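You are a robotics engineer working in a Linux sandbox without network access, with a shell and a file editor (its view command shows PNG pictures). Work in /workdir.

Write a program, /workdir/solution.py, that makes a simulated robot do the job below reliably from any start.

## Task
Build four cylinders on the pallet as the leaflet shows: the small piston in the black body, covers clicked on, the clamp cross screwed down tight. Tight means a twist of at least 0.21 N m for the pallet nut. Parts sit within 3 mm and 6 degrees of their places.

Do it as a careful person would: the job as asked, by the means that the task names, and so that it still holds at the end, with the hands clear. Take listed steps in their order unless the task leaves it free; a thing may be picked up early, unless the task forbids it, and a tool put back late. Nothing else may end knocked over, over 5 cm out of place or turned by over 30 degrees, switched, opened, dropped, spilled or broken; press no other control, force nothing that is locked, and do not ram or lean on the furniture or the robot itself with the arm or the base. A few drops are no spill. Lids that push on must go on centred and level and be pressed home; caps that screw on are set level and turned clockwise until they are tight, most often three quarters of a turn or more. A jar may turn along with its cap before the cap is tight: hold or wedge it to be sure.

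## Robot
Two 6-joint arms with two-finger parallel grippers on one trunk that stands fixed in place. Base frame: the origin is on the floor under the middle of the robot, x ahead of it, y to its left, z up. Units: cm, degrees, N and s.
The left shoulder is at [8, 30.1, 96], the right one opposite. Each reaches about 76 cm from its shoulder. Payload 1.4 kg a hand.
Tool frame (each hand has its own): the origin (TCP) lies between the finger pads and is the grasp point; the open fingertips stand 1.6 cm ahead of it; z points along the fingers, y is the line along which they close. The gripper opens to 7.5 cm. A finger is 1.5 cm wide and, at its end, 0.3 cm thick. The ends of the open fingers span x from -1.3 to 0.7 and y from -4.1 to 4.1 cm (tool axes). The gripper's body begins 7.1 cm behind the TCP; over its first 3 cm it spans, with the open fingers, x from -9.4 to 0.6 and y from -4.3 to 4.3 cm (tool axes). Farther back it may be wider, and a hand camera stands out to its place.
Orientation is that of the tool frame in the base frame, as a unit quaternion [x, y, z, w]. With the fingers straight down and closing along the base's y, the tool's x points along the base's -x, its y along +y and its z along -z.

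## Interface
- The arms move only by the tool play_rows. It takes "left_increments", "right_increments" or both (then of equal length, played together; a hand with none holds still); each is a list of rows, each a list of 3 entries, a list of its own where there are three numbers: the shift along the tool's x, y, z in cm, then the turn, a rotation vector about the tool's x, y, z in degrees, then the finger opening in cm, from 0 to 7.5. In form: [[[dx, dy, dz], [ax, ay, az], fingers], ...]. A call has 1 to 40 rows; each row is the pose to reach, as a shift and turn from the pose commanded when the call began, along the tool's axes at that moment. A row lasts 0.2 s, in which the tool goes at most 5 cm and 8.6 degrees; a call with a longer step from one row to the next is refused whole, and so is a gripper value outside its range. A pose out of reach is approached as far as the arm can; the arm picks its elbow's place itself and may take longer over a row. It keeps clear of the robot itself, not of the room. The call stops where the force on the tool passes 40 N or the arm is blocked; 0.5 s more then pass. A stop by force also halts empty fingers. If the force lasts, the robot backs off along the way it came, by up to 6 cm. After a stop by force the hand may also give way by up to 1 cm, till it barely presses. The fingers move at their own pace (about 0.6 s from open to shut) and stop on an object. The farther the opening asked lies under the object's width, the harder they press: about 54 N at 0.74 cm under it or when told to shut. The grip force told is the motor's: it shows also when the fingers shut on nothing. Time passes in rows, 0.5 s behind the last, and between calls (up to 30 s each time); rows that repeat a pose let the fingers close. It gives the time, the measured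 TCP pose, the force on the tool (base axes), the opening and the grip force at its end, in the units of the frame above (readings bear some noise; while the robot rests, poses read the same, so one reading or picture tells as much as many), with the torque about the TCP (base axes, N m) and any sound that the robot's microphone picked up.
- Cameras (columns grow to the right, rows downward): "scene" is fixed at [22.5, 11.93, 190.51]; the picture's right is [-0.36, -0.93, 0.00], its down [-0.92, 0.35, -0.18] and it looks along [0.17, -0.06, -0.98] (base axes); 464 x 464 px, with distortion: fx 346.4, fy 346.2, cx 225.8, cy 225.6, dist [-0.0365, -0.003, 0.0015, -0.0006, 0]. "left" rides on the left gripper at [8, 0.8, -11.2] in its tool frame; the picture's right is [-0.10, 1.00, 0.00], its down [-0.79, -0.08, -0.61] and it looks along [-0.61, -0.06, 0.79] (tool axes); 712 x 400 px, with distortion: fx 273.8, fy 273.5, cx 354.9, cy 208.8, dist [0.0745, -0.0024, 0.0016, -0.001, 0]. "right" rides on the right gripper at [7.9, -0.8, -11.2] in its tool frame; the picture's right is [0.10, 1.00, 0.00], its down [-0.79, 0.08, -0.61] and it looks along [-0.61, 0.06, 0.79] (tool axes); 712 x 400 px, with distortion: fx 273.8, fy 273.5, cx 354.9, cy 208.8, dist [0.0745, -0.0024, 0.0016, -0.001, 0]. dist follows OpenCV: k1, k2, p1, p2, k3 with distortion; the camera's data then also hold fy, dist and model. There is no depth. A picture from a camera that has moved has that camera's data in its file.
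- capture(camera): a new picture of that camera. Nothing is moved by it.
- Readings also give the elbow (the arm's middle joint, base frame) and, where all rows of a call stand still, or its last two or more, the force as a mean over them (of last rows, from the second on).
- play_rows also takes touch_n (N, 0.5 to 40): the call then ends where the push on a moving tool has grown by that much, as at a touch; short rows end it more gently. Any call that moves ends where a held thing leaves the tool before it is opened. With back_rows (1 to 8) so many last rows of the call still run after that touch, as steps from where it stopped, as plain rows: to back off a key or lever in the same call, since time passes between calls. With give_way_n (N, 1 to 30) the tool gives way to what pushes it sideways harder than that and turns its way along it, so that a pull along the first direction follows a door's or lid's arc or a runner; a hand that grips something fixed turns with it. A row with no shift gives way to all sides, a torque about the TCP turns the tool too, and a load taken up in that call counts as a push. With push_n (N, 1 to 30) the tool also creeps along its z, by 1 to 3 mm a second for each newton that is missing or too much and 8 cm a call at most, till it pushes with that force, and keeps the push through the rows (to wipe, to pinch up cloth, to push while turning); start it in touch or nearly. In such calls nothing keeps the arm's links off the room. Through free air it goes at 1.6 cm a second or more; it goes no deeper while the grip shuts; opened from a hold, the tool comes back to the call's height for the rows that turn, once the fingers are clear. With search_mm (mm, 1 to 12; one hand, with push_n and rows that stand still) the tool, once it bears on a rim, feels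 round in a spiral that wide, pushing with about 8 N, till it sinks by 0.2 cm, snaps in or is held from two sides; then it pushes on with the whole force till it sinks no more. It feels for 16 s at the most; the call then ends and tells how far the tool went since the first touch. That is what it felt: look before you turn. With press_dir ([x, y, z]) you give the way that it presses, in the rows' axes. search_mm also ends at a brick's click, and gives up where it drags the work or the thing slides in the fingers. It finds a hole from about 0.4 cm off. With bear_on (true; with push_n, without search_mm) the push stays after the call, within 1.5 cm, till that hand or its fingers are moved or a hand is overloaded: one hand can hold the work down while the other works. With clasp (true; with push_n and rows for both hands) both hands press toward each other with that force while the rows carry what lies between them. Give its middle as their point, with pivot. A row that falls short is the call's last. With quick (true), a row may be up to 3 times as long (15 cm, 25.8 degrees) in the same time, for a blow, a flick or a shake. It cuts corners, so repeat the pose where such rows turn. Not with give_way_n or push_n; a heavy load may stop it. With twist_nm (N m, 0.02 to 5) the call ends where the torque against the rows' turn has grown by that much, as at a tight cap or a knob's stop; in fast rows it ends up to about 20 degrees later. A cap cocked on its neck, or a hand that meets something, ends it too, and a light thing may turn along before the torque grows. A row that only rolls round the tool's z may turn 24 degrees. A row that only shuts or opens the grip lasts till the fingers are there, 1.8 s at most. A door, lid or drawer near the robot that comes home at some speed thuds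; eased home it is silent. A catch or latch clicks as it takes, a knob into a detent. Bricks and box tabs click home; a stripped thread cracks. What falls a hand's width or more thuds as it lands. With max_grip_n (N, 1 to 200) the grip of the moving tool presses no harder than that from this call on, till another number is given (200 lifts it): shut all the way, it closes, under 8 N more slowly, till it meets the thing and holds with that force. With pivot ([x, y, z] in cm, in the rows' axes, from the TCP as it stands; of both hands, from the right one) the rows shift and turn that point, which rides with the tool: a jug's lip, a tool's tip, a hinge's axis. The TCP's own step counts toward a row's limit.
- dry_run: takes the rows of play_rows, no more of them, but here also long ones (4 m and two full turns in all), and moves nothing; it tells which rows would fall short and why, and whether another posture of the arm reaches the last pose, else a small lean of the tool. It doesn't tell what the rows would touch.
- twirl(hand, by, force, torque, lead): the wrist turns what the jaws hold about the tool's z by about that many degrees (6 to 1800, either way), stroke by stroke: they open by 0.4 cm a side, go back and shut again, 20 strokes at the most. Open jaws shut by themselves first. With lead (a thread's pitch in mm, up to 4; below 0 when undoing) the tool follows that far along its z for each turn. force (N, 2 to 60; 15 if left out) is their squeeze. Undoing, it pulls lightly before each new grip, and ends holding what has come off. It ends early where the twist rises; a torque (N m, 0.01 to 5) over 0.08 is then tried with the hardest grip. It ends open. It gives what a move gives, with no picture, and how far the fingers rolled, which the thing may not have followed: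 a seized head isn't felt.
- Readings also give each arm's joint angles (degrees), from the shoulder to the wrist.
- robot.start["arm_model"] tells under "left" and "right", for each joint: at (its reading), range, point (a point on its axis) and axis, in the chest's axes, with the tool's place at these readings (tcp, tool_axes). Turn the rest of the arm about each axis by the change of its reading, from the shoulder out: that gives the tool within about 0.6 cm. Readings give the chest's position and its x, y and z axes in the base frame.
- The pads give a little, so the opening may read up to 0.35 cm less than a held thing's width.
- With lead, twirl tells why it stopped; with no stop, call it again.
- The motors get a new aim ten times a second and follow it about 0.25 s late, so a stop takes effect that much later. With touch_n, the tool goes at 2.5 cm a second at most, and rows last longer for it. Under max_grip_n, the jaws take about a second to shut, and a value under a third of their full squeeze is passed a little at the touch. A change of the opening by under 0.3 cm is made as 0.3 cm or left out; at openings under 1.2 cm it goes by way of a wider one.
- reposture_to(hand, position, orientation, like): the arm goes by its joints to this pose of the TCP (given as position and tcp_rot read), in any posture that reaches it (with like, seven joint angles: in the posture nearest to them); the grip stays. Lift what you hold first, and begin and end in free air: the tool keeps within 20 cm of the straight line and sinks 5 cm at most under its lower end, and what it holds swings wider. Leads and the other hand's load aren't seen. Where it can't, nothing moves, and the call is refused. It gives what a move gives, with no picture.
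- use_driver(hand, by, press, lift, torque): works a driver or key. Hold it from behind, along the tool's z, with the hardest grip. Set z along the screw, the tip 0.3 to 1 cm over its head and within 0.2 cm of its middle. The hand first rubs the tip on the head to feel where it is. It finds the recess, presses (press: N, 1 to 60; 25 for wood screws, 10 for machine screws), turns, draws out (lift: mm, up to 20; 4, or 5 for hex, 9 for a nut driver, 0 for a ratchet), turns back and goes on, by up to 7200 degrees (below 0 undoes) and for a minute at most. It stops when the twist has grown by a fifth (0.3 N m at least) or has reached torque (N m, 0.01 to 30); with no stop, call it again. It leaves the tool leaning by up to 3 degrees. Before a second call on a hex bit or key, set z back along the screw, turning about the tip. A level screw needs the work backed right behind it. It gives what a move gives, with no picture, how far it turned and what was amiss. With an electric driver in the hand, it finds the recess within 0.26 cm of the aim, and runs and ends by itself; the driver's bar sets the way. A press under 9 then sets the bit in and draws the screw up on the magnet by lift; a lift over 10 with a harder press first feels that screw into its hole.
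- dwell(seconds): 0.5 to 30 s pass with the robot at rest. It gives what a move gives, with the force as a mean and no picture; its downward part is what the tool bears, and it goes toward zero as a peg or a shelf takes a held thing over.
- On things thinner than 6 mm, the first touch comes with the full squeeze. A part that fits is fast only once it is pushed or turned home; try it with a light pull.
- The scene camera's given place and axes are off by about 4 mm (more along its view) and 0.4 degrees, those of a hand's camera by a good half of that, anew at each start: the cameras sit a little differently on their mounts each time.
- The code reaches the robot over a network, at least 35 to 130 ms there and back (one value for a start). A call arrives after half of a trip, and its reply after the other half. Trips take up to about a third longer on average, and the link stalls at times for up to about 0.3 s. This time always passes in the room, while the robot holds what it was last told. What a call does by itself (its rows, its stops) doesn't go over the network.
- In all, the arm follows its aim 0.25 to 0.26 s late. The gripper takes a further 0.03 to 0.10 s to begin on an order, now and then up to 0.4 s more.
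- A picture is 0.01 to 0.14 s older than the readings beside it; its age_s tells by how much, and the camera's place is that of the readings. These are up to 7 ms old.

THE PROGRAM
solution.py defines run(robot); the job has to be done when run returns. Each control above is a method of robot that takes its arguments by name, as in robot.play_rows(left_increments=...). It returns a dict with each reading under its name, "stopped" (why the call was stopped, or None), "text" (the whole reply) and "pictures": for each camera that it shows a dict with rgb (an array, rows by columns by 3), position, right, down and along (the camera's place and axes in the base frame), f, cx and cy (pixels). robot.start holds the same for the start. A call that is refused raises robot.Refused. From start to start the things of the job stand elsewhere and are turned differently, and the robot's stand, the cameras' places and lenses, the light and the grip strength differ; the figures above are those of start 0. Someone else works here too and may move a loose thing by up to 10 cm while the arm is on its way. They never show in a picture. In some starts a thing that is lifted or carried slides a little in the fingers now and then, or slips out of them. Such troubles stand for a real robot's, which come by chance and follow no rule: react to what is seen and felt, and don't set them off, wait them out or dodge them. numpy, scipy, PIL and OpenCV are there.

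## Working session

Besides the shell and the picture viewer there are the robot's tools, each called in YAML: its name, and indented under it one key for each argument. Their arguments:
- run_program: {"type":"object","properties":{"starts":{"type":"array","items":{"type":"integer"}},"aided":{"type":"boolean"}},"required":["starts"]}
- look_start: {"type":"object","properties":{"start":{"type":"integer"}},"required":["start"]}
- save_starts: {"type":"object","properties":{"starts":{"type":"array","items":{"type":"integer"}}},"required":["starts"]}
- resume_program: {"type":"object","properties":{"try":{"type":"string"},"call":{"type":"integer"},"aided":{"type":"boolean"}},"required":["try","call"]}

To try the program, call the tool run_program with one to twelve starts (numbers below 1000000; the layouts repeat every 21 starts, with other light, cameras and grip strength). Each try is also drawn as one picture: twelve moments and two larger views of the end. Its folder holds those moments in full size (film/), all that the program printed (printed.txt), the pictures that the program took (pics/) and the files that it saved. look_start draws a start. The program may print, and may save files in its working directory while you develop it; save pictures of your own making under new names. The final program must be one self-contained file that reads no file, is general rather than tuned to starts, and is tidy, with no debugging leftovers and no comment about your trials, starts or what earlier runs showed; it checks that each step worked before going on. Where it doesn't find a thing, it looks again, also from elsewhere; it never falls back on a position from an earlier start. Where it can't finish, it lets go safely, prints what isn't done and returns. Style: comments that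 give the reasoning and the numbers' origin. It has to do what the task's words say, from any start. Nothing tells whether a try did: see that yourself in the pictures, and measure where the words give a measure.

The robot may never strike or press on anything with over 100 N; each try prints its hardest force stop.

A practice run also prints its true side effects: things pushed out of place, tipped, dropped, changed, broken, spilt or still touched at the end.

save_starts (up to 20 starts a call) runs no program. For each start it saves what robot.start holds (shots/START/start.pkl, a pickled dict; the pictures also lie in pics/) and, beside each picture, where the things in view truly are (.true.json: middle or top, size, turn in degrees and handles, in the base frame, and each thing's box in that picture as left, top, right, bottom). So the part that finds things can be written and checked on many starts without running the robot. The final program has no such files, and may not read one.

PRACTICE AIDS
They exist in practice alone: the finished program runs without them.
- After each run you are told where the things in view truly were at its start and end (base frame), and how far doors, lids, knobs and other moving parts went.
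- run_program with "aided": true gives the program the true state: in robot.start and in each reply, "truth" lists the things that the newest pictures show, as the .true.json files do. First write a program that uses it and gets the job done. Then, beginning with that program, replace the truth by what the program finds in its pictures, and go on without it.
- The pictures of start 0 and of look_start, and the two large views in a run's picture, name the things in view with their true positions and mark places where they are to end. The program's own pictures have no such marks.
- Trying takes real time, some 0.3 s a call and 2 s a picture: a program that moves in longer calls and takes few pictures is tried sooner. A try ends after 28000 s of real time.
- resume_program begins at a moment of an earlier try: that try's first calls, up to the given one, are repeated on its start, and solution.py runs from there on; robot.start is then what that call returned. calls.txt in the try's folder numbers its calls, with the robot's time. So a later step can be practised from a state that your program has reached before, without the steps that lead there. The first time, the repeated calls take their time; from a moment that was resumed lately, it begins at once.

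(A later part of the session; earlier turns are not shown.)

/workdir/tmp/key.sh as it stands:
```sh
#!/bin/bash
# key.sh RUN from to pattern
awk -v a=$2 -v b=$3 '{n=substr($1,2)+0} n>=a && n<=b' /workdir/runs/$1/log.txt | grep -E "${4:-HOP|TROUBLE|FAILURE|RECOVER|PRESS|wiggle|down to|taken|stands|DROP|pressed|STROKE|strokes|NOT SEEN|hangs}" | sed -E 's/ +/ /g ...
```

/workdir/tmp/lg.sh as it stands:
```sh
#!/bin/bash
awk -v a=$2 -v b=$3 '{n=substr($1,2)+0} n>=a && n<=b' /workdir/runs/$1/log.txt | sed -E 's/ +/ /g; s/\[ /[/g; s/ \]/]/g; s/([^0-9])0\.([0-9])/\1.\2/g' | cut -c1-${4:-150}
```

```bash
cd /workdir; tmp/key.sh 019_start43 150 345 "HOP|FAIL|RECOVER|m4|down to|stands|DROP|FALLEN|taken|THREAD|new \[\(" 140; cat runs/019_start43/printed.txt | tail -5; ls runs/019_start43 | head -20; cat tmp/crop.py
```

```text
[152 167] m4 [.02 .05 -.03]
[153 169] down to 1.90 [.27 -.18 .45]
[155 174] down to 1.90 [.32 -.05 .53]
[158 180] down to 1.90 [.09 -.34 .41]
[165 185] m4 [.14 .04 .25]
[172 190] m4 [-.03 .01 .01]
[173 191] down to 1.90 [.21 -.15 .51]
[175 196] down to 1.90 [.2 -.17 .49]
[178 202] down to 1.90 [.17 -.21 .62]
[186 212] down to 0 [.15 -.01 .14]
[189 214] FAILURE the pallet doesn't go in
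[191 217] HOP pallet [57.75 25.97] left cost .6 tilt 30 yaw -5 Grip lean 0 to 0 [56.8 2. 75.] True
[200 225] taken pallet width 1.55 off [.22 -0. .91]
[209 234] m4 [-.08 .05 -.24]
[210 236] down to 1.90 [.17 -.16 .5]
[212 241] down to 1.90 [.15 -.08 .48]
[215 247] down to 1.90 [.27 -.03 .46]
[222 253] m4 [-.03 -.02 .1]
[223 254] down to 1.90 [.25 -.15 .5]
[225 260] down to 1.90 [.15 -.27 .47]
[228 266] down to 1.90 [.23 -.23 .55]
[235 272] m4 [.09 -.01 -.05]
[236 274] down to 1.90 [.29 -.19 .53]
[238 279] down to 1.90 [.25 -.19 .52]
[241 284] down to 1.90 [.31 -.2 .54]
[248 291] m4 [-.01 .03 .01]
[249 292] down to 1.90 [.17 -.16 .52]
[251 298] down to 1.90 [.01 -.25 .44]
[254 304] down to 1.90 [.14 -.09 .52]
[261 310] m4 [-.04 .16 -.22]
[268 316] m4 [-.04 -.03 -.1]
[269 317] down to 1.90 [.15 -.12 .49]
[271 323] down to 1.90 [.25 -.27 .48]
[274 328] down to 1.90 [.24 -.31 .52]
[281 335] m4 [.17 -.04 .07]
[288 341] m4 [-.02 .07 -.19]
[289 342] down to 1.90 [.13 -.1 .46]
[291 348] down to 1.90 [.09 -.11 .39]
[294 353] down to 1.90 [.14 -.14 .54]
[302 363] down to 0 [.13 0. .09]
[305 366] FAILURE the pallet doesn't go in
[307 369] HOP pallet [57.82 25.91] left cost .3 tilt 30 yaw -35 Grip lean 0 to 0 [56.8 2.01 75.] True
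[317 379] taken pallet width 1.52 off [.3 -.01 .95]
[320 383] DROPPED pallet [59.39 18.37 81.04]
[320 383] FAILURE the pallet left the fingers
[324 387] FALLEN? pallet [57.31 25.95 73.95] lean 0
[328 396] FALLEN pallet [57.34 26.02 74.] lean 0
[328 396] HOP pallet [57.34 26.02] left cost 7.8 tilt 25 yaw 45 Grip lean 0 to 0 [59. 25. 74.] False
[337 412] taken pallet width 1.52 off [.15 -.04 .77]
[344 422] down to 0 [-.01 -.03 .04]
Stopped, since the cover doesn't stay in its place.  Not done: the covers clicked on, the clamp cross, the nut screwed tight.
real 3021 cpu 259
calls.txt
film
film.png
log.txt
look
pics
printed.txt
rec.pkl
solution.py
state
# crop.py run:n:x:y:z[:half] ... raw pictures round a place (true base frame approx., by the logged tool pose)
import sys,re; sys.path.insert(0,'/workdir')
import dev,cv2,numpy as np
ims=[];lab=[]
for a in sys.argv[1:]:
    run,n,*c=a.split(':'); im=cv2.imread(f'/workdir/runs/{run}/look/{int(n):04d}.jpg')[:,:,::-1]
    if c: y0,y1,x0,x1=map(int,c); im=im[y0:y1,x0:x1]
    ims.append(cv2.resize(im,None,fx=470/im.shape[1],fy=470/im.shape[1],interpolation=cv2.INTER_AREA)); lab.append(run[-2:]+':'+n)
dev.montage(ims,3,labels=lab,flip=False)
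```

```bash
cd /workdir; cat dev.py | head -80; cat tmp/sv.py; cat tmp/sv2.py
```

```text
import json,glob,pickle,cv2
import numpy as np
from scipy.spatial.transform import Rotation as Rot
def load(i): return pickle.load(open(f'/workdir/shots/{i}/start.pkl','rb'))
def truth(i): return json.load(open(f'/workdir/shots/{i}/pics/000_scene.true.json'))['things']
def KD(p): return np.array([[p['f'],0,p['cx']],[0,p['fy'],p['cy']],[0,0,1.]]),np.array(p['dist'],float)
def camR(p): return np.array([p['right'],p['down'],p['along']],float).T
def proj(p,X):
    K,D=KD(p); Xc=(np.atleast_2d(X)-np.array(p['position']))@camR(p)
    return cv2.projectPoints(Xc.astype(float),np.zeros(3),np.zeros(3),K,D)[0][:,0]
def ray(p,uv):
    K,D=KD(p); n=cv2.undistortPoints(np.array(uv,float).reshape(-1,1,2),K,D)[:,0]
    return np.c_[n,np.ones(len(n))]@camR(p).T
def onz(p,uv,z):
    d=ray(p,uv); o=np.array(p['position']); return o+d*((z-o[2])/d[:,2])[:,None]
def topview(p,z=74,x0=15,x1=100,y0=-60,y1=75,s=6):
    xs=np.arange(x1,x0,-1/s); ys=np.arange(y1,y0,-1/s)
    X,Y=np.meshgrid(xs,ys,indexing='ij')
    uv=proj(p,np.c_[X.ravel(),Y.ravel(),np.full(X.size,z)]).reshape(*X.shape,2).astype(np.float32)
    return cv2.remap(p['rgb'],uv[...,0],uv[...,1],cv2.INTER_CUBIC)
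def pics(run):
    L=pickle.load(open(glob.glob(f'/workdir/runs/{run:03d}_*')[0]+'/log.pkl','rb'))
    return {e[1]:e[3] for e in L if e[0]=='pic'},L
def montage(ims,cols=2,name='/workdir/tmp/a.png',labels=None,flip=True,scale=1):
    ims=[np.ascontiguousarray(i[::-1,::-1] if flip else i) for i in ims]
    if scale!=1: ims=[cv2.resize(i,None,fx=scale,fy=scale,interpolation=cv2.INTER_CUBIC) for i in ims]
    H=max(i.shape[0] for i in ims); W=max(i.shape[1] for i in ims)
    ims=[np.pad(i,((0,H-i.shape[0]),(0,W-i.shape[1]),(0,0))) for i in ims]
    if labels:
        for i,l in zip(ims,labels): cv2.putText(i,str(l),(4,16),0,0.55,(255,255,0),1,cv2.LINE_AA)
    while len(ims)%cols: ims.append(np.zeros_like(ims[0]))
    cv2.imwrite(name,np.vstack([np.hstack(ims[i:i+cols]) for i in range(0,len(ims),cols)])[:,:,::-1])
def circ(c,r,n=48):
    a=np.linspace(0,2*np.pi,n,endpoint=False); return np.array(c)+np.c_[r*np.cos(a),r*np.sin(a),0*a]
def overlay(p,T):
    im=p['rgb'].copy()
    for t in T:
        c=t['centre']; 
        if ((np.array(c)-p['position'])@p['along'])<3: continue
        if t['name'] in('cylinder pallet','clamp cross'):
            a=np.radians(t['yaw']);R=np.array([[np.cos(a),-np.sin(a)],[np.sin(a),np.cos(a)]])
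            X=np.c_[np.array([[1,1],[1,-1],[-1,-1],[-1,1]])*np.array(t['size'][:2])/2@R.T+c[:2],np.full(4,74.)]
            cv2.polylines(im,[(proj(p,X)*16).astype(np.int32)],True,(0,255,0),1,cv2.LINE_AA,4)
        else:
            for z in t['foot_top_z']:
                uv=proj(p,circ([c[0],c[1],z],t['size'][0]/2))
                if abs(uv).max()<2000: cv2.polylines(im,[(uv*16).astype(np.int32)],True,(0,255,0),1,cv2.LINE_AA,4)
    return im
def src(ns=None,upto=99):
    ns={} if ns is None else ns
    for f in sorted(glob.glob('/workdir/src/s*.py')):
        if int(f.split('/')[-1][1:3])<=upto: exec(compile(open(f).read(),f,'exec'),ns)
    return ns
def drawfit(fit,im=None,s=1,pic=None):
    e=fit.edges; pic=pic or e.picture
    im=(255*(pic.raw/255.)**0.75).astype(np.uint8) if im is None else im
    if s!=1 and im.shape[0]==pic.raw.shape[0]: im=cv2.resize(im,None,fx=s,fy=s,interpolation=cv2.INTER_CUBIC)
    if e is None: return im
    st=np.array(fit.poses)[e.owner]; X=np.einsum('kij,kj->ki',st[:,:3,:3],e.own)+st[:,:3,3]
    for uv,f,c in zip(pic.project(X),fit.found,e.change):
        col=((0,255,0) if c else (0,255,255)) if f else ((255,0,255) if c else (255,255,255))
        cv2.circle(im,tuple(np.rint(((uv+0.5)*s-0.5)*8).astype(int)),int(max(4,2.5*s)),col,-1,cv2.LINE_AA,3)
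    return im
def pics2(run,start):
    L=pickle.load(open(f'/workdir/runs/{run:03d}_start{start}/log.pkl','rb'))
    return {e[1]:e[3] for e in L if e[0]=='pic'},L
class Replay:
    replay=True
    class Refused(Exception): pass
    class End(BaseException): pass
    def __init__(s,folder,upto=10**9):
        s.f=open(folder+'/rec.pkl','rb'); s.n=0; s.t=0; s.upto=upto; s.start=s.next()[2]
    def next(s):
        try: name,kw,rep=pickle.load(s.f)
        except EOFError: raise s.End()
        for p in rep.get('pictures',{}).values(): p['rgb']=cv2.imdecode(p['rgb'],1)
        return name,kw,rep
    def __getattr__(s,name):
        def call(**kw):
            s.n+=1
# survey on recorded pictures, with the current source
import sys,os,time; sys.path.insert(0,'/workdir')
import dev,numpy as np
np.set_printoptions(suppress=True,precision=1,linewidth=200)
S=dev.src(); globals().update(S)
def survey(run):
    R=dev.Replay('/workdir/runs/'+run); caps=[]; last=R.start
    while len(caps)<12:
        n,k,rep=R.next()
        if n=='capture': caps.append((last,rep))
        else: last=rep
    class F:
        Refused=KeyError; start=R.start; k=0
        def play_rows(s,**kw): return {**caps[min(s.k,11)][0],'stopped':None,'text':''}
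        def capture(s,camera): s.k+=1; return caps[s.k-1][1]
    job=Job(F()); job.survey(); return job
if __name__=='__main__':
  for run in sys.argv[1:]:
    job=survey(run); W=job.world
    print(run,[(k.name, len(W.all_of(k))) for k in KINDS if len(W.all_of(k)) != k.count],[(t.kind.name,t.misses,t.at[:2,3]) for t in W.things if t.misses],[(t.kind.name[:3],np.array(t.shades)) for t in W.things if t.shades])
    room=job.planner.final_room(); t0=time.time()
    for t in W.things:
        c=job.planner.least_cost(t.kind,t.at,room)
        if c>HOP_COST and not t.placed:
            t0=time.time(); h=job.planner.make_way(t)
            print('   far',t.kind.name,t.at[:2,3],'%.1f'%c,h and (h.thing.kind.name,'%.1f'%h.cost,h.arm.name,'tilt %.0f'%(180-lean_of(h.axes)),h.grip.point[2],h.goal[:2,3]),'%.1fs'%(time.time()-t0))
import sys; sys.path.insert(0,'/workdir/tmp')
import sv,numpy as np
S=sv.S; globals().update(S)
L=World.learn; out=[]
def learn(self,view,scatter=None):
    L(self,view,scatter); b=self.all_of(BASE)[0]
    out.append('%s%.1f:%d/%d'%('lr'[view.eye.slot>0],view.shares.get(b,0),sum(view.shows(t) for t in view.shares),sum(c>=4 for c in view.counts.values())))
World.learn=learn
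for run in sys.argv[1:]:
    out.clear(); job=sv.survey(run); W=job.world
    print(run,'yaw %.0f'%yaw_of(W.all_of(BASE)[0].at),' '.join(out),[(k.name, len(W.all_of(k))) for k in KINDS if len(W.all_of(k)) != k.count],[(t.kind.name,t.misses) for t in W.things if t.misses])
```

```bash
cd /workdir; tmp/key.sh 019_start43 344 420 "HOP|FAIL|RECOVER|m4|down to|stands|DROP|FALLEN|taken|THREAD|new \[\(" 140 | head -20; python tmp/crop.py 019_start43:78 019_start43:91 019_start43:97 019_start43:110 019_start43:328 019_start43:336
```

```text
[344 422] down to 0 [-.01 -.03 .04]
[347 424] HOP pallet [59.02 25.01] left cost .8 tilt 30 yaw 40 Grip lean 0 to 0 [56.81 2.01 75.] True
[357 437] taken pallet width 1.55 off [.1 .02 .83]
[366 446] m4 [.06 -.08 .16]
[367 447] down to 1.90 [.08 -.02 .14]
[368 449] down to 1.0 [.09 .01 .04]
[371 451] stands pallet [-.03 -.06 0.] lean .2
[371 451] HOP red body [42.12 -.11] left cost 2.7 tilt 45 yaw -40 Grip lean 0 to 0 [60.28 5.3 75.8] True
[378 461] taken red body width 3.89 off [.39 -.03 .81]
[387 471] m4 [-.01 .06 .01]
[388 472] down to .96 [.1 -.12 .43]
[390 478] down to .96 [-.01 -.08 -.07]
[391 479] down to .8 [.03 -.01 .04]
[394 481] stands red body [.01 .05 .01] lean .8
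[394 481] HOP black body [44.13 22.93] right cost 2.8 tilt 45 yaw 55 Grip lean 0 to 0 [60.14 -1.48 75.8] True
[408 500] taken black body width 3.89 off [.13 .06 .8]
```

View /workdir/tmp/a.png

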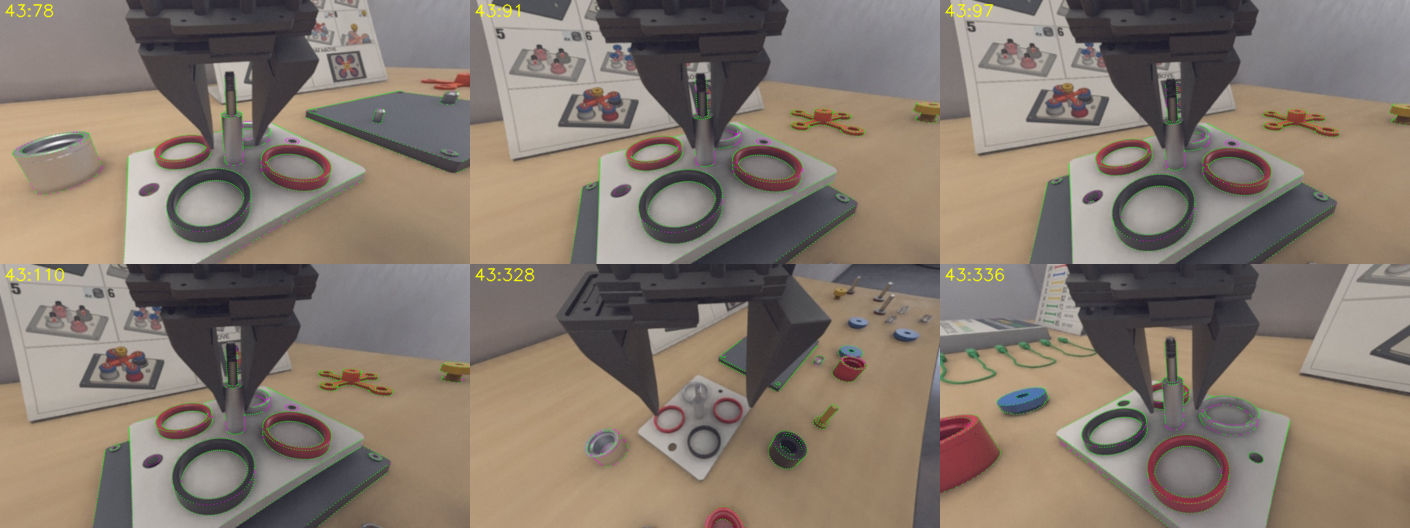

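```bash
cd /workdir; tmp/key.sh 019_start43 700 1100 "HOP|FAIL|RECOVER|stands|DROP|FALLEN|loose [0-9]|THREAD|new \[\(|spring [0-9]|NOT SEEN|PRESS|TROUBLE|emptybore" 150; cat tmp/ex_drop.py
```

```text
[705 878] emptybore .07142857142857144 12.5
[705 878] stands large piston [.12 .05 -.01] lean .5
[705 878] HOP large piston [42.05 -32.02] right cost .0 tilt 25 yaw -5 Grip lean 0 to 0 [53.38 -1.32 76.2] True
[729 904] emptybore .1267605633802817 14.1
[729 904] stands large piston [.01 .04 .04] lean .3
[729 904] HOP spring [46.58 -.16] left cost .6 tilt 35 yaw -20 Grip lean 0 to 0 [60.3 5.3 78.98] True
[739 919] FORCED DROP spring 7 15 45
[744 926] DROPPED spring [45.1 1.62 84.04]
[744 926] FAILURE the spring left the fingers
[748 930] loose 5 .8404255319148933 18.8 .0
[748 930] FALLEN? spring [55.27 1.77 80.37] lean 93
[752 938] loose 5 .7560975609756094 24.6 -2.5
[752 938] FALLEN spring [52.56 5.95 78.87] lean 2
[752 938] HOP spring [52.56 5.95] left cost 1.0 tilt 35 yaw -20 Grip lean 2 to 0 [60.3 5.3 78.98] True
[761 953] HOP spring [39.36 -27.51] right cost 2.4 tilt 40 yaw 35 Grip lean 0 to 0 [60.3 5.29 78.98] True
[791 995] spring .7647058823529412 5.1
[791 995] stands spring [.08 .17 0.] lean .0
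[791 995] HOP spring [37.85 -35.07] right cost .6 tilt 35 yaw -10 Grip lean 0 to 0 [60.09 -1.48 78.98] True
[813 1021] spring .7435897435897436 15.6
[813 1021] stands spring [.06 -.03 0.] lean .0
[813 1021] HOP spring [33.47 -31.85] left cost 7.3 tilt 54 yaw -65 Grip lean 0 to 0 [53.49 5.47 78.98] True
[835 1053] spring .0 .0
[837 1057] spring .6638655462184874 5.95
[837 1057] stands spring [.07 .07 0.] lean .0
[837 1057] HOP spring [52.73 6.16] left cost .7 tilt 30 yaw -45 Grip lean 3 to 0 [53.4 -1.34 78.98] True
[849 1070] looked for ['spring'] new [('spring', array([43.54, 3.37]))]
[849 1070] HOP spring [43.54 3.37] right cost .0 tilt 25 yaw 40 Grip lean 0 to 0 [53.4 -1.33 78.98] True
[872 1098] spring .26885245901639343 15.24
[874 1100] spring .0 .0
[876 1103] spring .0 .0
[876 1103] NOT SEEN spring
[878 1105] loose 12 1.0 10.2 -.25
[878 1105] FALLEN? spring [57.44 .52 75.83] lean 3
[882 1113] loose 5 .687719298245614 57.0 6.0
[882 1113] FALLEN spring [54.18 -1.29 80.27] lean 3
[882 1113] HOP spring [54.18 -1.29] right cost .5 tilt 25 yaw 10 Grip lean 3 to 0 [53.4 -1.34 78.98] True
[905 1143] spring .7246376811594202 17.25
[905 1143] stands spring [-.09 -.11 0.] lean .0
[905 1143] HOP cover [50.84 41.97] left cost 1.3 tilt 35 yaw 15 Grip lean 0 to 0 [60.24 5.29 78.83] True
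[916 1158] FORCED DROP cover 16 18 0
[920 1164] DROPPED cover [60.55 5.43 84.66]
[920 1164] FAILURE the cover left the fingers
[922 1167] loose 10 1.0 47.0 26.75
[922 1167] FALLEN? cover [61.4 16.25 75.5] lean 178
[926 1174] loose 22 1.0 136.0 79.5
[926 1174] FALLEN cover [61.47 16.24 75.38] lean 180
[926 1174] HOP cover [61.47 16.24] left cost 36.1 tilt 50 yaw -55 Pinch lean 180 to 100 [38.27 29.12 76.16] False
[945 1202] loose 12 .9555555555555556 45.0 14.25
[945 1202] FALLEN? cover [40.52 30.69 74.2] lean 2
[949 1208] loose 23 .9703703703703703 135.0 42.75
[949 1208] FALLEN cover [40.66 30.7 73.97] lean 1
[949 1208] HOP cover [43.19 -7.08] left cost 1.7 tilt 35 yaw -15 Grip lean 0 to 0 [60.23 5.29 78.83] True
[973 1246] stands cover [.08 0. .13] lean .2
[973 1246] PRESS cover left tilt 30
[984 1264] stands cover [.06 .04 .01] lean .1
[984 1264] HOP cover [35.88 -20.96] right cost 1.3 tilt 35 yaw 15 Grip lean 0 to 0 [60.09 -1.49 78.83] True
[1005 1290] stands cover [.03 -0. .18] lean .4
[1005 1290] PRESS cover right tilt 35
[1015 1305] stands cover [.08 -.02 .09] lean .9
[1015 1305] HOP cover [40.66 30.7] left cost .0 tilt 25 yaw 0 Grip lean 0 to 0 [53.46 5.46 78.83] True
[1037 1333] stands cover [-.05 .05 .2] lean 1.5
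[1037 1333] PRESS cover left tilt 20
[1048 1349] stands cover [-.05 .01 .1] lean .3
[1048 1349] HOP cover [45.07 -21.52] right cost .0 tilt 25 yaw 10 Grip lean 0 to 0 [53.41 -1.33 78.83] True
[1080 1391] stands cover [.55 .4 1.67] lean 1.1
[1080 1391] HOP cover [53.95 -.94] right cost .0 tilt 25 yaw 30 Grip lean 1 to 0 [53.39 -1.34 78.83] True
import random as _random
_travel = Arm.travel
_RND = []; _SEEN = {}
DROP_P = globals().get('DROP_P', {})
def _t(self, goal, room, opening=None):
    load = self.eye.load
    if not _RND: _RND.append(_random.Random(str(self.robot.start['left_position']) + str(self.robot.start['pictures']['left']['f']) + globals().get('SALT', '')))
    r = _RND[0]
    if load and _SEEN.get(load.kind.name, 0) < 1 and r.random() < DROP_P.get(load.kind.name.split()[-1], 0):
        _SEEN[load.kind.name] = 1
        rows = self.route(goal, room, opening)
        if load.kind is PALLET: rows = [self.straining(at, UP * PALLET_WEIGHT) for at in rows]
        k = int(np.clip(r.uniform(0.35, 1.0) * len(rows), 2, len(rows) - 2)); tilt = 0 if load.kind.period else r.choice([0, 0, 30, 45])
        note('FORCED DROP', load.kind.name, k, len(rows), tilt)
        self.play(rows[:k])
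        rest = rows[k:k + 3]
        if tilt:
            sign = -1 if 180 - lean_of(rows[k - 1]) > 30 else 1
            at = moved(rows[k - 1], UP * 1.5); at = at @ pose(axes=turn([0, -sign * tilt, 0]))
            self.play(line(self.aim, at, 2.0)); rest = [self.aim] * 2
        self.eye.load = None
        self.play(rest, load.kind.width + 1.5); self.play([moved(self.aim, UP * (7 if load.kind is PALLET else 1.5))])
        self.eye.load = load; self.grip(0)
    return _travel(self, goal, room, opening)
Arm.travel = _t
```

```bash
cd /workdir; python tmp/crop.py 019_start43:748:100:600:300:1100 019_start43:752:100:600:300:1100 019_start43:761:100:600:300:1100 019_start43:849:100:600:300:1100 019_start43:863:100:600:300:1100 019_start43:869:100:600:300:1100 019_start43:872:100:600:300:1100 019_start43:882:100:600:300:1100 019_start43:905:100:600:300:1100 2>&1 | tail -1; ls runs/019_start43/look | sed -n '/074[0-9]/,/0910/p' | tr '\n' ' '; tmp/lg.sh 019_start43 849 872 170
```

```text
TypeError: 'NoneType' object is not subscriptable
0748.jpg 0750.jpg 0752.jpg 0754.jpg 0758.jpg 0764.jpg 0767.jpg 0770.jpg 0772.jpg 0775.jpg 0779.jpg 0782.jpg 0791.jpg 0793.jpg 0798.jpg 0801.jpg 0803.jpg 0806.jpg 0813.jpg 0816.jpg 0819.jpg 0823.jpg 0825.jpg 0828.jpg 0835.jpg 0837.jpg 0839.jpg 0845.jpg 0849.jpg 0852.jpg 0857.jpg 0860.jpg 0862.jpg 0865.jpg 0872.jpg 0874.jpg 0876.jpg 0878.jpg 0880.jpg 0882.jpg 0884.jpg 0887.jpg 0891.jpg 0893.jpg 0896.jpg 0905.jpg 0908.jpg 0913.jpg 0916.jpg 0922.jpg 0924.jpg 0926.jpg 0928.jpg 0931.jpg 0935.jpg 0937.jpg 0943.jpg 0945.jpg 0947.jpg 0949.jpg 0951.jpg 0954.jpg 0957.jpg 0959.jpg 0962.jpg 0973.jpg 0975.jpg 0984.jpg 0987.jpg 0990.jpg 0993.jpg 0995.jpg 0998.jpg 1005.jpg 1007.jpg 1015.jpg 1018.jpg 1022.jpg 1025.jpg 1027.jpg 1030.jpg 1037.jpg 1039.jpg 1048.jpg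 1051.jpg 1057.jpg 1063.jpg 1065.jpg 1068.jpg 1075.jpg 1080.jpg 1082.jpg 1088.jpg 1095.jpg 1097.jpg 1100.jpg 1106.jpg 1110.jpg 1113.jpg 1119.jpg 1123.jpg 1126.jpg 1132.jpg 1136.jpg 1139.jpg 1145.jpg 1149.jpg 1152.jpg 1156.jpg 1159.jpg 1165.jpg 1169.jpg 1172.jpg 1178.jpg 1183.jpg 1185.jpg 1193.jpg 1197.jpg 1199.jpg 1201.jpg 1203.jpg 1207.jpg 1210.jpg 1212.jpg 1215.jpg 1221.jpg 1225.jpg 1228.jpg 1234.jpg 1238.jpg 1241.jpg 1247.jpg 1251.jpg 1254.jpg 1260.jpg 1264.jpg 1267.jpg 1271.jpg 1274.jpg 1280.jpg 1286.jpg 1291.jpg 1293.jpg 1295.jpg 1297.jpg 1299.jpg 1301.jpg 1303.jpg 1308.jpg 1311.jpg 1313.jpg 1319.jpg 1321.jpg 1323.jpg 1325.jpg 1327.jpg 1333.jpg 1339.jpg 1341.jpg 1344.jpg 1348.jpg 1351.jpg 1358.jpg 1363.jpg 1365.jpg 1367.jpg 1369.jpg 1371.jpg 1373.jpg 1375.jpg 1377.jpg 1379.jpg 1381.jpg 1383.jpg 1385.jpg 1387.jpg 1389.jpg 1391.jpg 1393.jpg 1395.jpg 1397.jpg 1399.jpg 1401.jpg 1403.jpg 1405.jpg 1407.jpg 1409.jpg 1411.jpg 1413.jpg 1415.jpg 1417.jpg 1419.jpg 1421.jpg 1423.jpg 1425.jpg 1427.jpg 1429.jpg 1431.jpg 1433.jpg 1435.jpg 1437.jpg 1439.jpg 1441.jpg 1443.jpg 1445.jpg [849 1070] look shift [.03 .09 -.02] [.05 .02 .12] basepl:.97/141 cover:1.00/21 cover:1.00/33 largep:.76/22 blackb:.75/9 redbod:.87/33 silver:.55/6 pallet:.96/172
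[849 1070] looked for ['spring'] new [('spring', array([43.54, 3.37]))]
[849 1070] HOP spring [43.54 3.37] right cost .0 tilt 25 yaw 40 Grip lean 0 to 0 [53.4 -1.33 78.98] True
[850 1074] l 11 rows [33.31 42.59 97.19] lag [-.12 .09 -.18] F [.7 .5 -.4] T [.01 -.02 .01] w 7.51 
[851 1078] r 19 rows [43.37 3.44 80.6] lag [.02 -.2 -.18] F [.2 -.4 -.1] T [.01 .04 .02] w 3.37 
[852 1078] look shift [.02 -.05 .02] [.1 .02 .04] basepl:.98/175 largep:.71/27 blackb:.77/38 cover:.96/25 redbod:.88/52 redbod:.75/8 silver:.95/12 pallet:.97/276 smallp:.
[852 1078] gap 4.27876 miss [.21 .15 4.7]
[853 1080] r 4 rows [43.27 3.22 76.43] lag [-.08 -.18 -.19] F [-.3 .7 .6] T [.01 0. .01] w 3.37 
[854 1081] r 1 rows [43.1 3.24 75.81] lag [0. -.18 -.08] F [-1.3 -1.6 .3] T [0. .01 .01] w 3.37 
[855 1082] r 1 rows [43.12 3.21 75.83] lag [.05 -.15 .01] F [-.8 -.8 .5] T [-.02 .01 0.] w 3.37 
[856 1082] r 1 rows [43.13 3.21 75.86] lag [.09 -.11 .07] F [-.5 -1. -.9] T [0. -.02 .02] w 3.37 
[857 1082] look shift [.02 -.03 -.02] [-.04 .11 .05] basepl:.99/167 cover:.84/56 largep:.89/19 blackb:.91/24 redbod:.90/45 pallet:.94/206 smallp:.95/21 spring:.58/29
[857 1082] gap 4.27876 miss [-.03 -.05 -.08]
[858 1084] r 1 rows [43.18 3.19 75.85] lag [.06 -.12 .07] F [-1.2 -1.7 .4] T [0. .01 .01] w 1.52 
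[858 1084] taken spring width 1.52 off [.13 .03 .82]
[859 1085] r 3 rows [42.98 3.05 76.38] lag [.3 .02 .76] F [-.8 -.2 -.5] T [-.01 -.02 .02] w 1.52 
[860 1085] hold share .51/10 surprise 2.1 loose [-.02 -.03 .19 -.42 .1 0.] used [-.01 -.03 -.72 -.42 .09 0.]
[860 1085] look shift [-.02 -.03 -.02] [-.06 .02 -.07] *spring:.51/10 basepl:.99/151 cover:.88/58 largep:.85/20 blackb:.84/25 cover:1.00/7 redbod:.83/56 silver:1.00/3 pal
[861 1088] r 11 rows [53.05 -1.25 85.2] lag [.1 -.24 .06] F [-3.2 -2.7 .3] T [.02 -.05 .04] w 1.52 
[862 1088] hold share .51/18 surprise .7 loose [.07 .05 -.01 .81 -.31 0.] used [.02 .01 -.01 .05 -.04 0.]
[862 1088] look shift [-.05 .13 .02] [.03 .03 .15] *spring:.51/18 basepl:.93/207 largep:.72/50 blackb:.89/49 cover:1.00/27 redbod:.87/59 redbod:.91/17 largep:.72/14 silve
[863 1089] r 2 rows [53.11 -1.32 84.84] lag [.15 -.41 -.06] F [2.9 1.1 .4] T [-.03 .04 .01] w 1.52 
[864 1090] r 2 rows [53.19 -1.58 84.31] lag [.11 -.32 -.09] F [-.5 -.5 .5] T [.02 .02 .02] w 1.52 
[865 1090] hold share .62/24 surprise .9 loose [.03 0. .13 .06 -.06 0.] used [.01 -.01 -.78 -.04 -.01 0.]
[865 1090] look shift [-.02 .02 .01] [-.03 -.02 -.01] *spring:.62/24 basepl:.97/172 largep:.79/42 blackb:.89/41 cover:1.00/27 redbod:.88/61 redbod:.97/25 largep:.81/15 si
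[866 1091] r 1 rows [53.17 -1.55 84.62] lag [.08 -.26 -.01] F [-3.7 -1.4 -1.6] T [-.03 -.05 0.] w 1.52 
[867 1092] r 1 rows [53.23 -1.48 84.58] lag [0. -.29 -.24] F [1.2 -.2 .6] T [.01 -.01 -.04] w 1.52 
[867 1092] m4 [.09 .01 .21]
[868 1093] r 3 rows [53.07 -1.4 83.43] lag [.11 -.39 -.09] F [4.1 2.5 .1] T [-.03 .02 0.] w 1.52 
[868 1093] down to 4.4 [-.07 .1 -.12]
[869 1095] r 4 rows [53.26 -1.35 82.61] lag [-.07 -.43 -.5] F [-1.3 -.2 3.7] T [-.05 .02 .01] w 1.52 
[869 1095] down to 3.18 [.11 .14 .28]
[870 1096] r 1 rows [53.26 -1.34 82.7] lag [-.07 -.44 -.59] F [.8 1.5 -.3] T [0. 0. -.01] w 2.63 
[871 1098] r 5 rows [53.18 -1.55 85.44] lag [.11 -.08 .61] F [-5. -2.1 -.6] T [0. -.05 -.01] w 2.63 
[872 1098] look shift [-0. .01 -.03] [-.02 0. -.03] basepl:.97/168 clampc:1.00/5 largep:.78/31 blackb:.81/39 cover:1.00/27 redbod:.92/55 redbod:.92/18 largep:.80/14 silve
[872 1098] spring .26885245901639343 15.249999999999998
```

```bash
cd /workdir; c=":200:650:350:1050"; python tmp/crop.py 019_start43:748$c 019_start43:754$c 019_start43:758$c 019_start43:845$c 019_start43:857$c 019_start43:860$c 019_start43:865$c 019_start43:872$c 019_start43:887$c 019_start43:893$c 019_start43:896$c 019_start43:905$c 2>&1 | tail -1
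```

```text
(no output)
```

View /workdir/tmp/a.png

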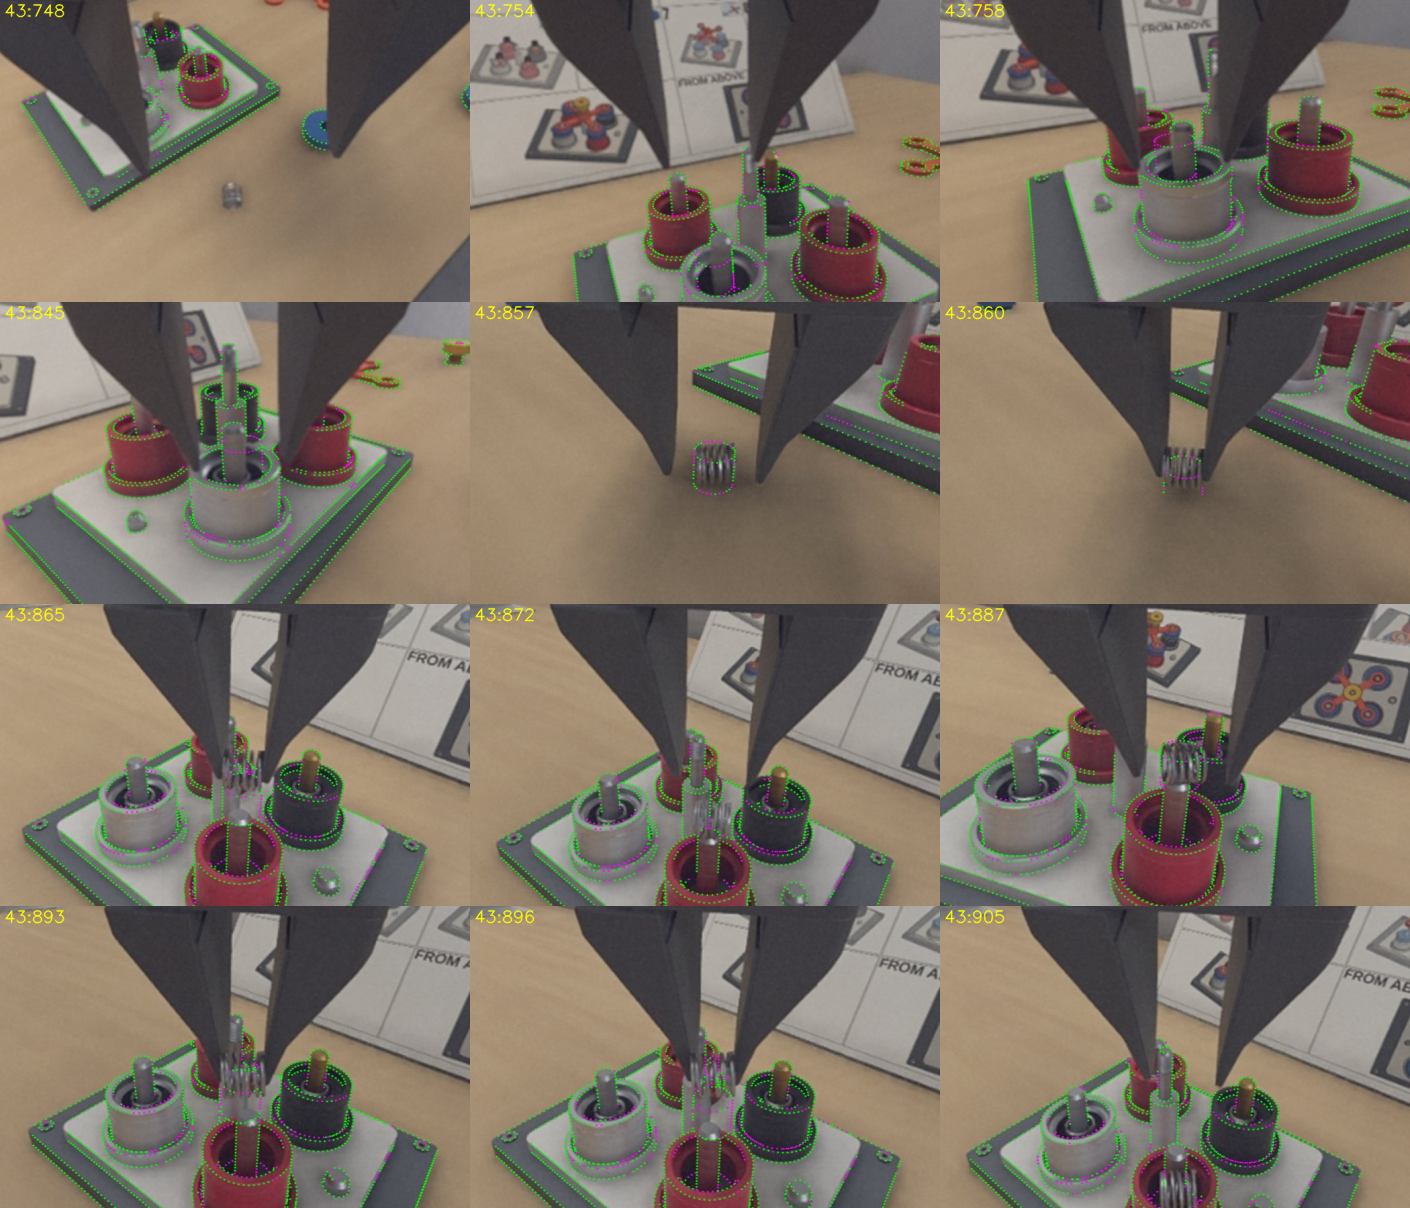

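```bash
cd /workdir; cat tmp/ex_short.py; echo ----; cat tmp/ex_base.py; echo ----; cat tmp/dump.py; echo ----; cat tmp/fl.py; echo ----; cat tmp/fl2.py; echo ---; cat tmp/ed.py; du -sh tmp/ds runs; df -h . | tail -1; ls tmp/ds
```

```text
_fill = Job.fill
def _f(self, seats):
    if seats[0].kind in (SMALL_PISTON, LARGE_PISTON): raise Trouble('SHORT RUN OK')
    return _fill(self, seats)
Job.fill = _f
_out = Job.outposts
Job.outposts = lambda self, *a: _out(self, *a)[:22]
----
_seen = Job.seen_at
def _s(self, thing):
    at = _seen(self, thing)
    if thing.kind in (SMALL_PISTON, LARGE_PISTON) and at is not None:
        share, count, _ = self.world.confirm(_V[0], SPRING, moved(thing.at, UP * HEAD_TOP))
        note('emptybore', share, count)
    return at
Job.seen_at = _s
_V = [None]; _lk = Job.look
def _lk2(self, *a):
    _V[0] = _lk(self, *a); return _V[0]
Job.look = _lk2
----
# dump.py RUN sol.py : replays, stores the world before and after each look
import sys,os,pickle,copy; sys.path.insert(0,'/workdir')
import dev,numpy as np
run,sol=sys.argv[1:3]
os.makedirs('/workdir/tmp/ds/'+run,exist_ok=True); os.chdir('/workdir/tmp/ds/'+run)
src=open(sol).read().replace("cv2.imwrite('look/","0 and cv2.imwrite('look/")
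S={}; exec(compile(src,sol,'exec'),S)
out=[]
def snap(w):
    ix=lambda t: w.things.index(t) if t in w.things else None
    return copy.deepcopy(dict(things=[{**vars(t),'kind':t.kind.name} for t in w.things],doubt=w.doubt.astype(np.float64),
      eyes=[dict(mount=e.mount,given_mount=e.given_mount,gain=e.gain,opening=e.opening,hold=e.hold,taken=e.taken,load=ix(e.load),values=e.errors.values,posture=e.errors.posture) for e in w.eyes]))
ov=S['World'].open_view; ln=S['World'].learn; cur={}
def open_view(self,eye,data,rd):
    cur.clear(); cur.update(n=S['_R'][0].n,eye=self.eyes.index(eye),before=snap(self),read=rd); return ov(self,eye,data,rd)
def learn(self,view,scatter=None):
    ln(self,view,scatter); a=snap(self); del a['doubt']
    out.append({**cur,'after':a,'tool':view.camera()@np.linalg.inv(view.eye.mount),'scatter':{self.things.index(t):v for t,v in (scatter or {}).items() if t in self.things},
       'shares':{self.things.index(t):(view.shares[t],view.counts[t]) for t in view.shares if t in self.things}})
S['World'].open_view,S['World'].learn=open_view,learn
r=dev.Replay('/workdir/runs/'+run)
try: S['run'](r)
except r.End: pass
pickle.dump(out,open('looks.pkl','wb')); print(run,len(out))
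----
import sys,pickle,time; sys.path.insert(0,'/workdir')
import dev,numpy as np
S=dev.src(); globals().update({k:v for k,v in S.items() if not k.startswith('__')})
np.set_printoptions(suppress=True, linewidth=200, precision=2)
KN={k.name:k for k in KINDS}
_c={}
def views(run,ns,kindname,drop_near=None):
    if run not in _c: _c.clear(); _c[run]=(dev.records('/workdir/runs/'+run),{l['n']:l for l in pickle.load(open(f'/workdir/tmp/ds/{run}/looks.pkl','rb'))})
    R,L=_c[run]; w=World(); out=[]
    st=L[ns[0]]['after']
    for d in st['things']:
        if d['kind']==kindname and not d['placed'] and drop_near is not None and norm(d['at'][:2,3]-drop_near)<4: continue
        t=Thing(KN[d['kind']],d['at'],d['slot']); vars(t).update({**d,'kind':t.kind}); w.things.append(t)
    for n in ns:
        l=L[n]; e=l['after']['eyes'][l['eye']]; eye=Eye((1,-1)[l['eye']],e['given_mount'],0); eye.mount,eye.gain,eye.opening=e['mount'],e['gain'],e['opening']
        eye.errors.values,eye.errors.posture=e['values'],e['posture']
        out.append(View(Picture(list(R[n][2]['pictures'].values())[0],e['gain']),eye,l['read']))
    return w,out
CASES=[('017_start28',(144,146),'red body',(48,8.5)),('017_start28',(102,104),'black body',(55,3.5)),
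('017_start34',(206,208),'silver body',(44.7,10.9)),('017_start34',(101,103),'black body',(60.7,3.5)),('017_start34',(183,185),'red body',(42.8,-.9)),
('017_start31',(196,198),'red body',(39.7,32.9)),('017_start31',(258,260),'black body',(37.7,-8.6)),('017_start31',(308,310),'black body',(40.6,26.4)),('017_start31',(421,423),'red body',(38.1,15.2)),
('017_start13',(92,94),'black body',(41.2,-1.3)),('017_start13',(102,104),'black body',(49,2.1)),('017_start13',(125,127),'black body',(59.6,7.1)),('017_start13',(149,151),'black body',(43,23.2)),
('017_start13',(192,194),'black body',(47.4,7.3)),('017_start13',(289,291),'silver body',(45.7,28))]
if __name__=='__main__':
  ims=[]
  for run,ns,name,place in CASES:
    w,V=views(run,ns,name,np.array(place))
    for v in V:
        u=v.picture.project(carry(inv(v.camera()),np.array([*place,76.5]))).astype(int)
        im=np.pad((255*(v.picture.raw/255.)**.7).astype(np.uint8),((60,60),(60,60),(0,0)))[u[1]+15:u[1]+105,u[0]+15:u[0]+105]
        ims.append(cv2.resize(im,(180,180),interpolation=cv2.INTER_CUBIC))
  dev.montage(ims,8,labels=[i//2 for i in range(len(ims))])
----
from fl import *
def note(*a): print('   ',*[round(x,2) if isinstance(x,float) else x for x in a],end='')
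S['note']=note
for i,(run,ns,name,place) in enumerate(CASES):
    if len(sys.argv)>1 and str(i) not in sys.argv[1:]: continue
    w,V=views(run,ns,name,np.array(place)); kind=KN[name]
    LS=[w.loose_search(v) for v in V]
    for ss,reach in ((LS[:1],18),(LS,5)):
        t0=time.time(); print(i,name,len(ss),end='')
        at=w.discover_fallen(ss,kind,place,reach)
        print('',None if at is None else (carry(at,UP*1.6),'lean %3.0f'%lean_of(at),'low %.1f'%kind.lowest(at)),'%.0fs'%(time.time()-t0))
---
def sub(f,a,b,n=1):
    f='/workdir/src/'+f if f[0]=='s' else '/workdir/'+f
    s=open(f).read(); assert a in s,(f,a); open(f,'w').write(s.replace(a,b,n))
def span(f,a,b,new):
    f='/workdir/src/'+f if f[0]=='s' else '/workdir/'+f
    s=open(f).read(); i=s.index(a); j=s.index(b,i) if b else len(s); open(f,'w').write(s[:i]+new+s[j:])
605M	tmp/ds
5.3G	runs
/dev/vda        252G  7.5G   74G  10% /
012_start0
012_start1
012_start2
012_start3
012_start4
012_start6
012_start7
012_start8
014_start1
014_start10
014_start11
014_start12
014_start13
014_start15
014_start2
014_start6
014_start8
014_start9
017_start13
017_start28
017_start31
017_start34
019_start31
019_start42
019_start44
019_start45
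019_start46
```

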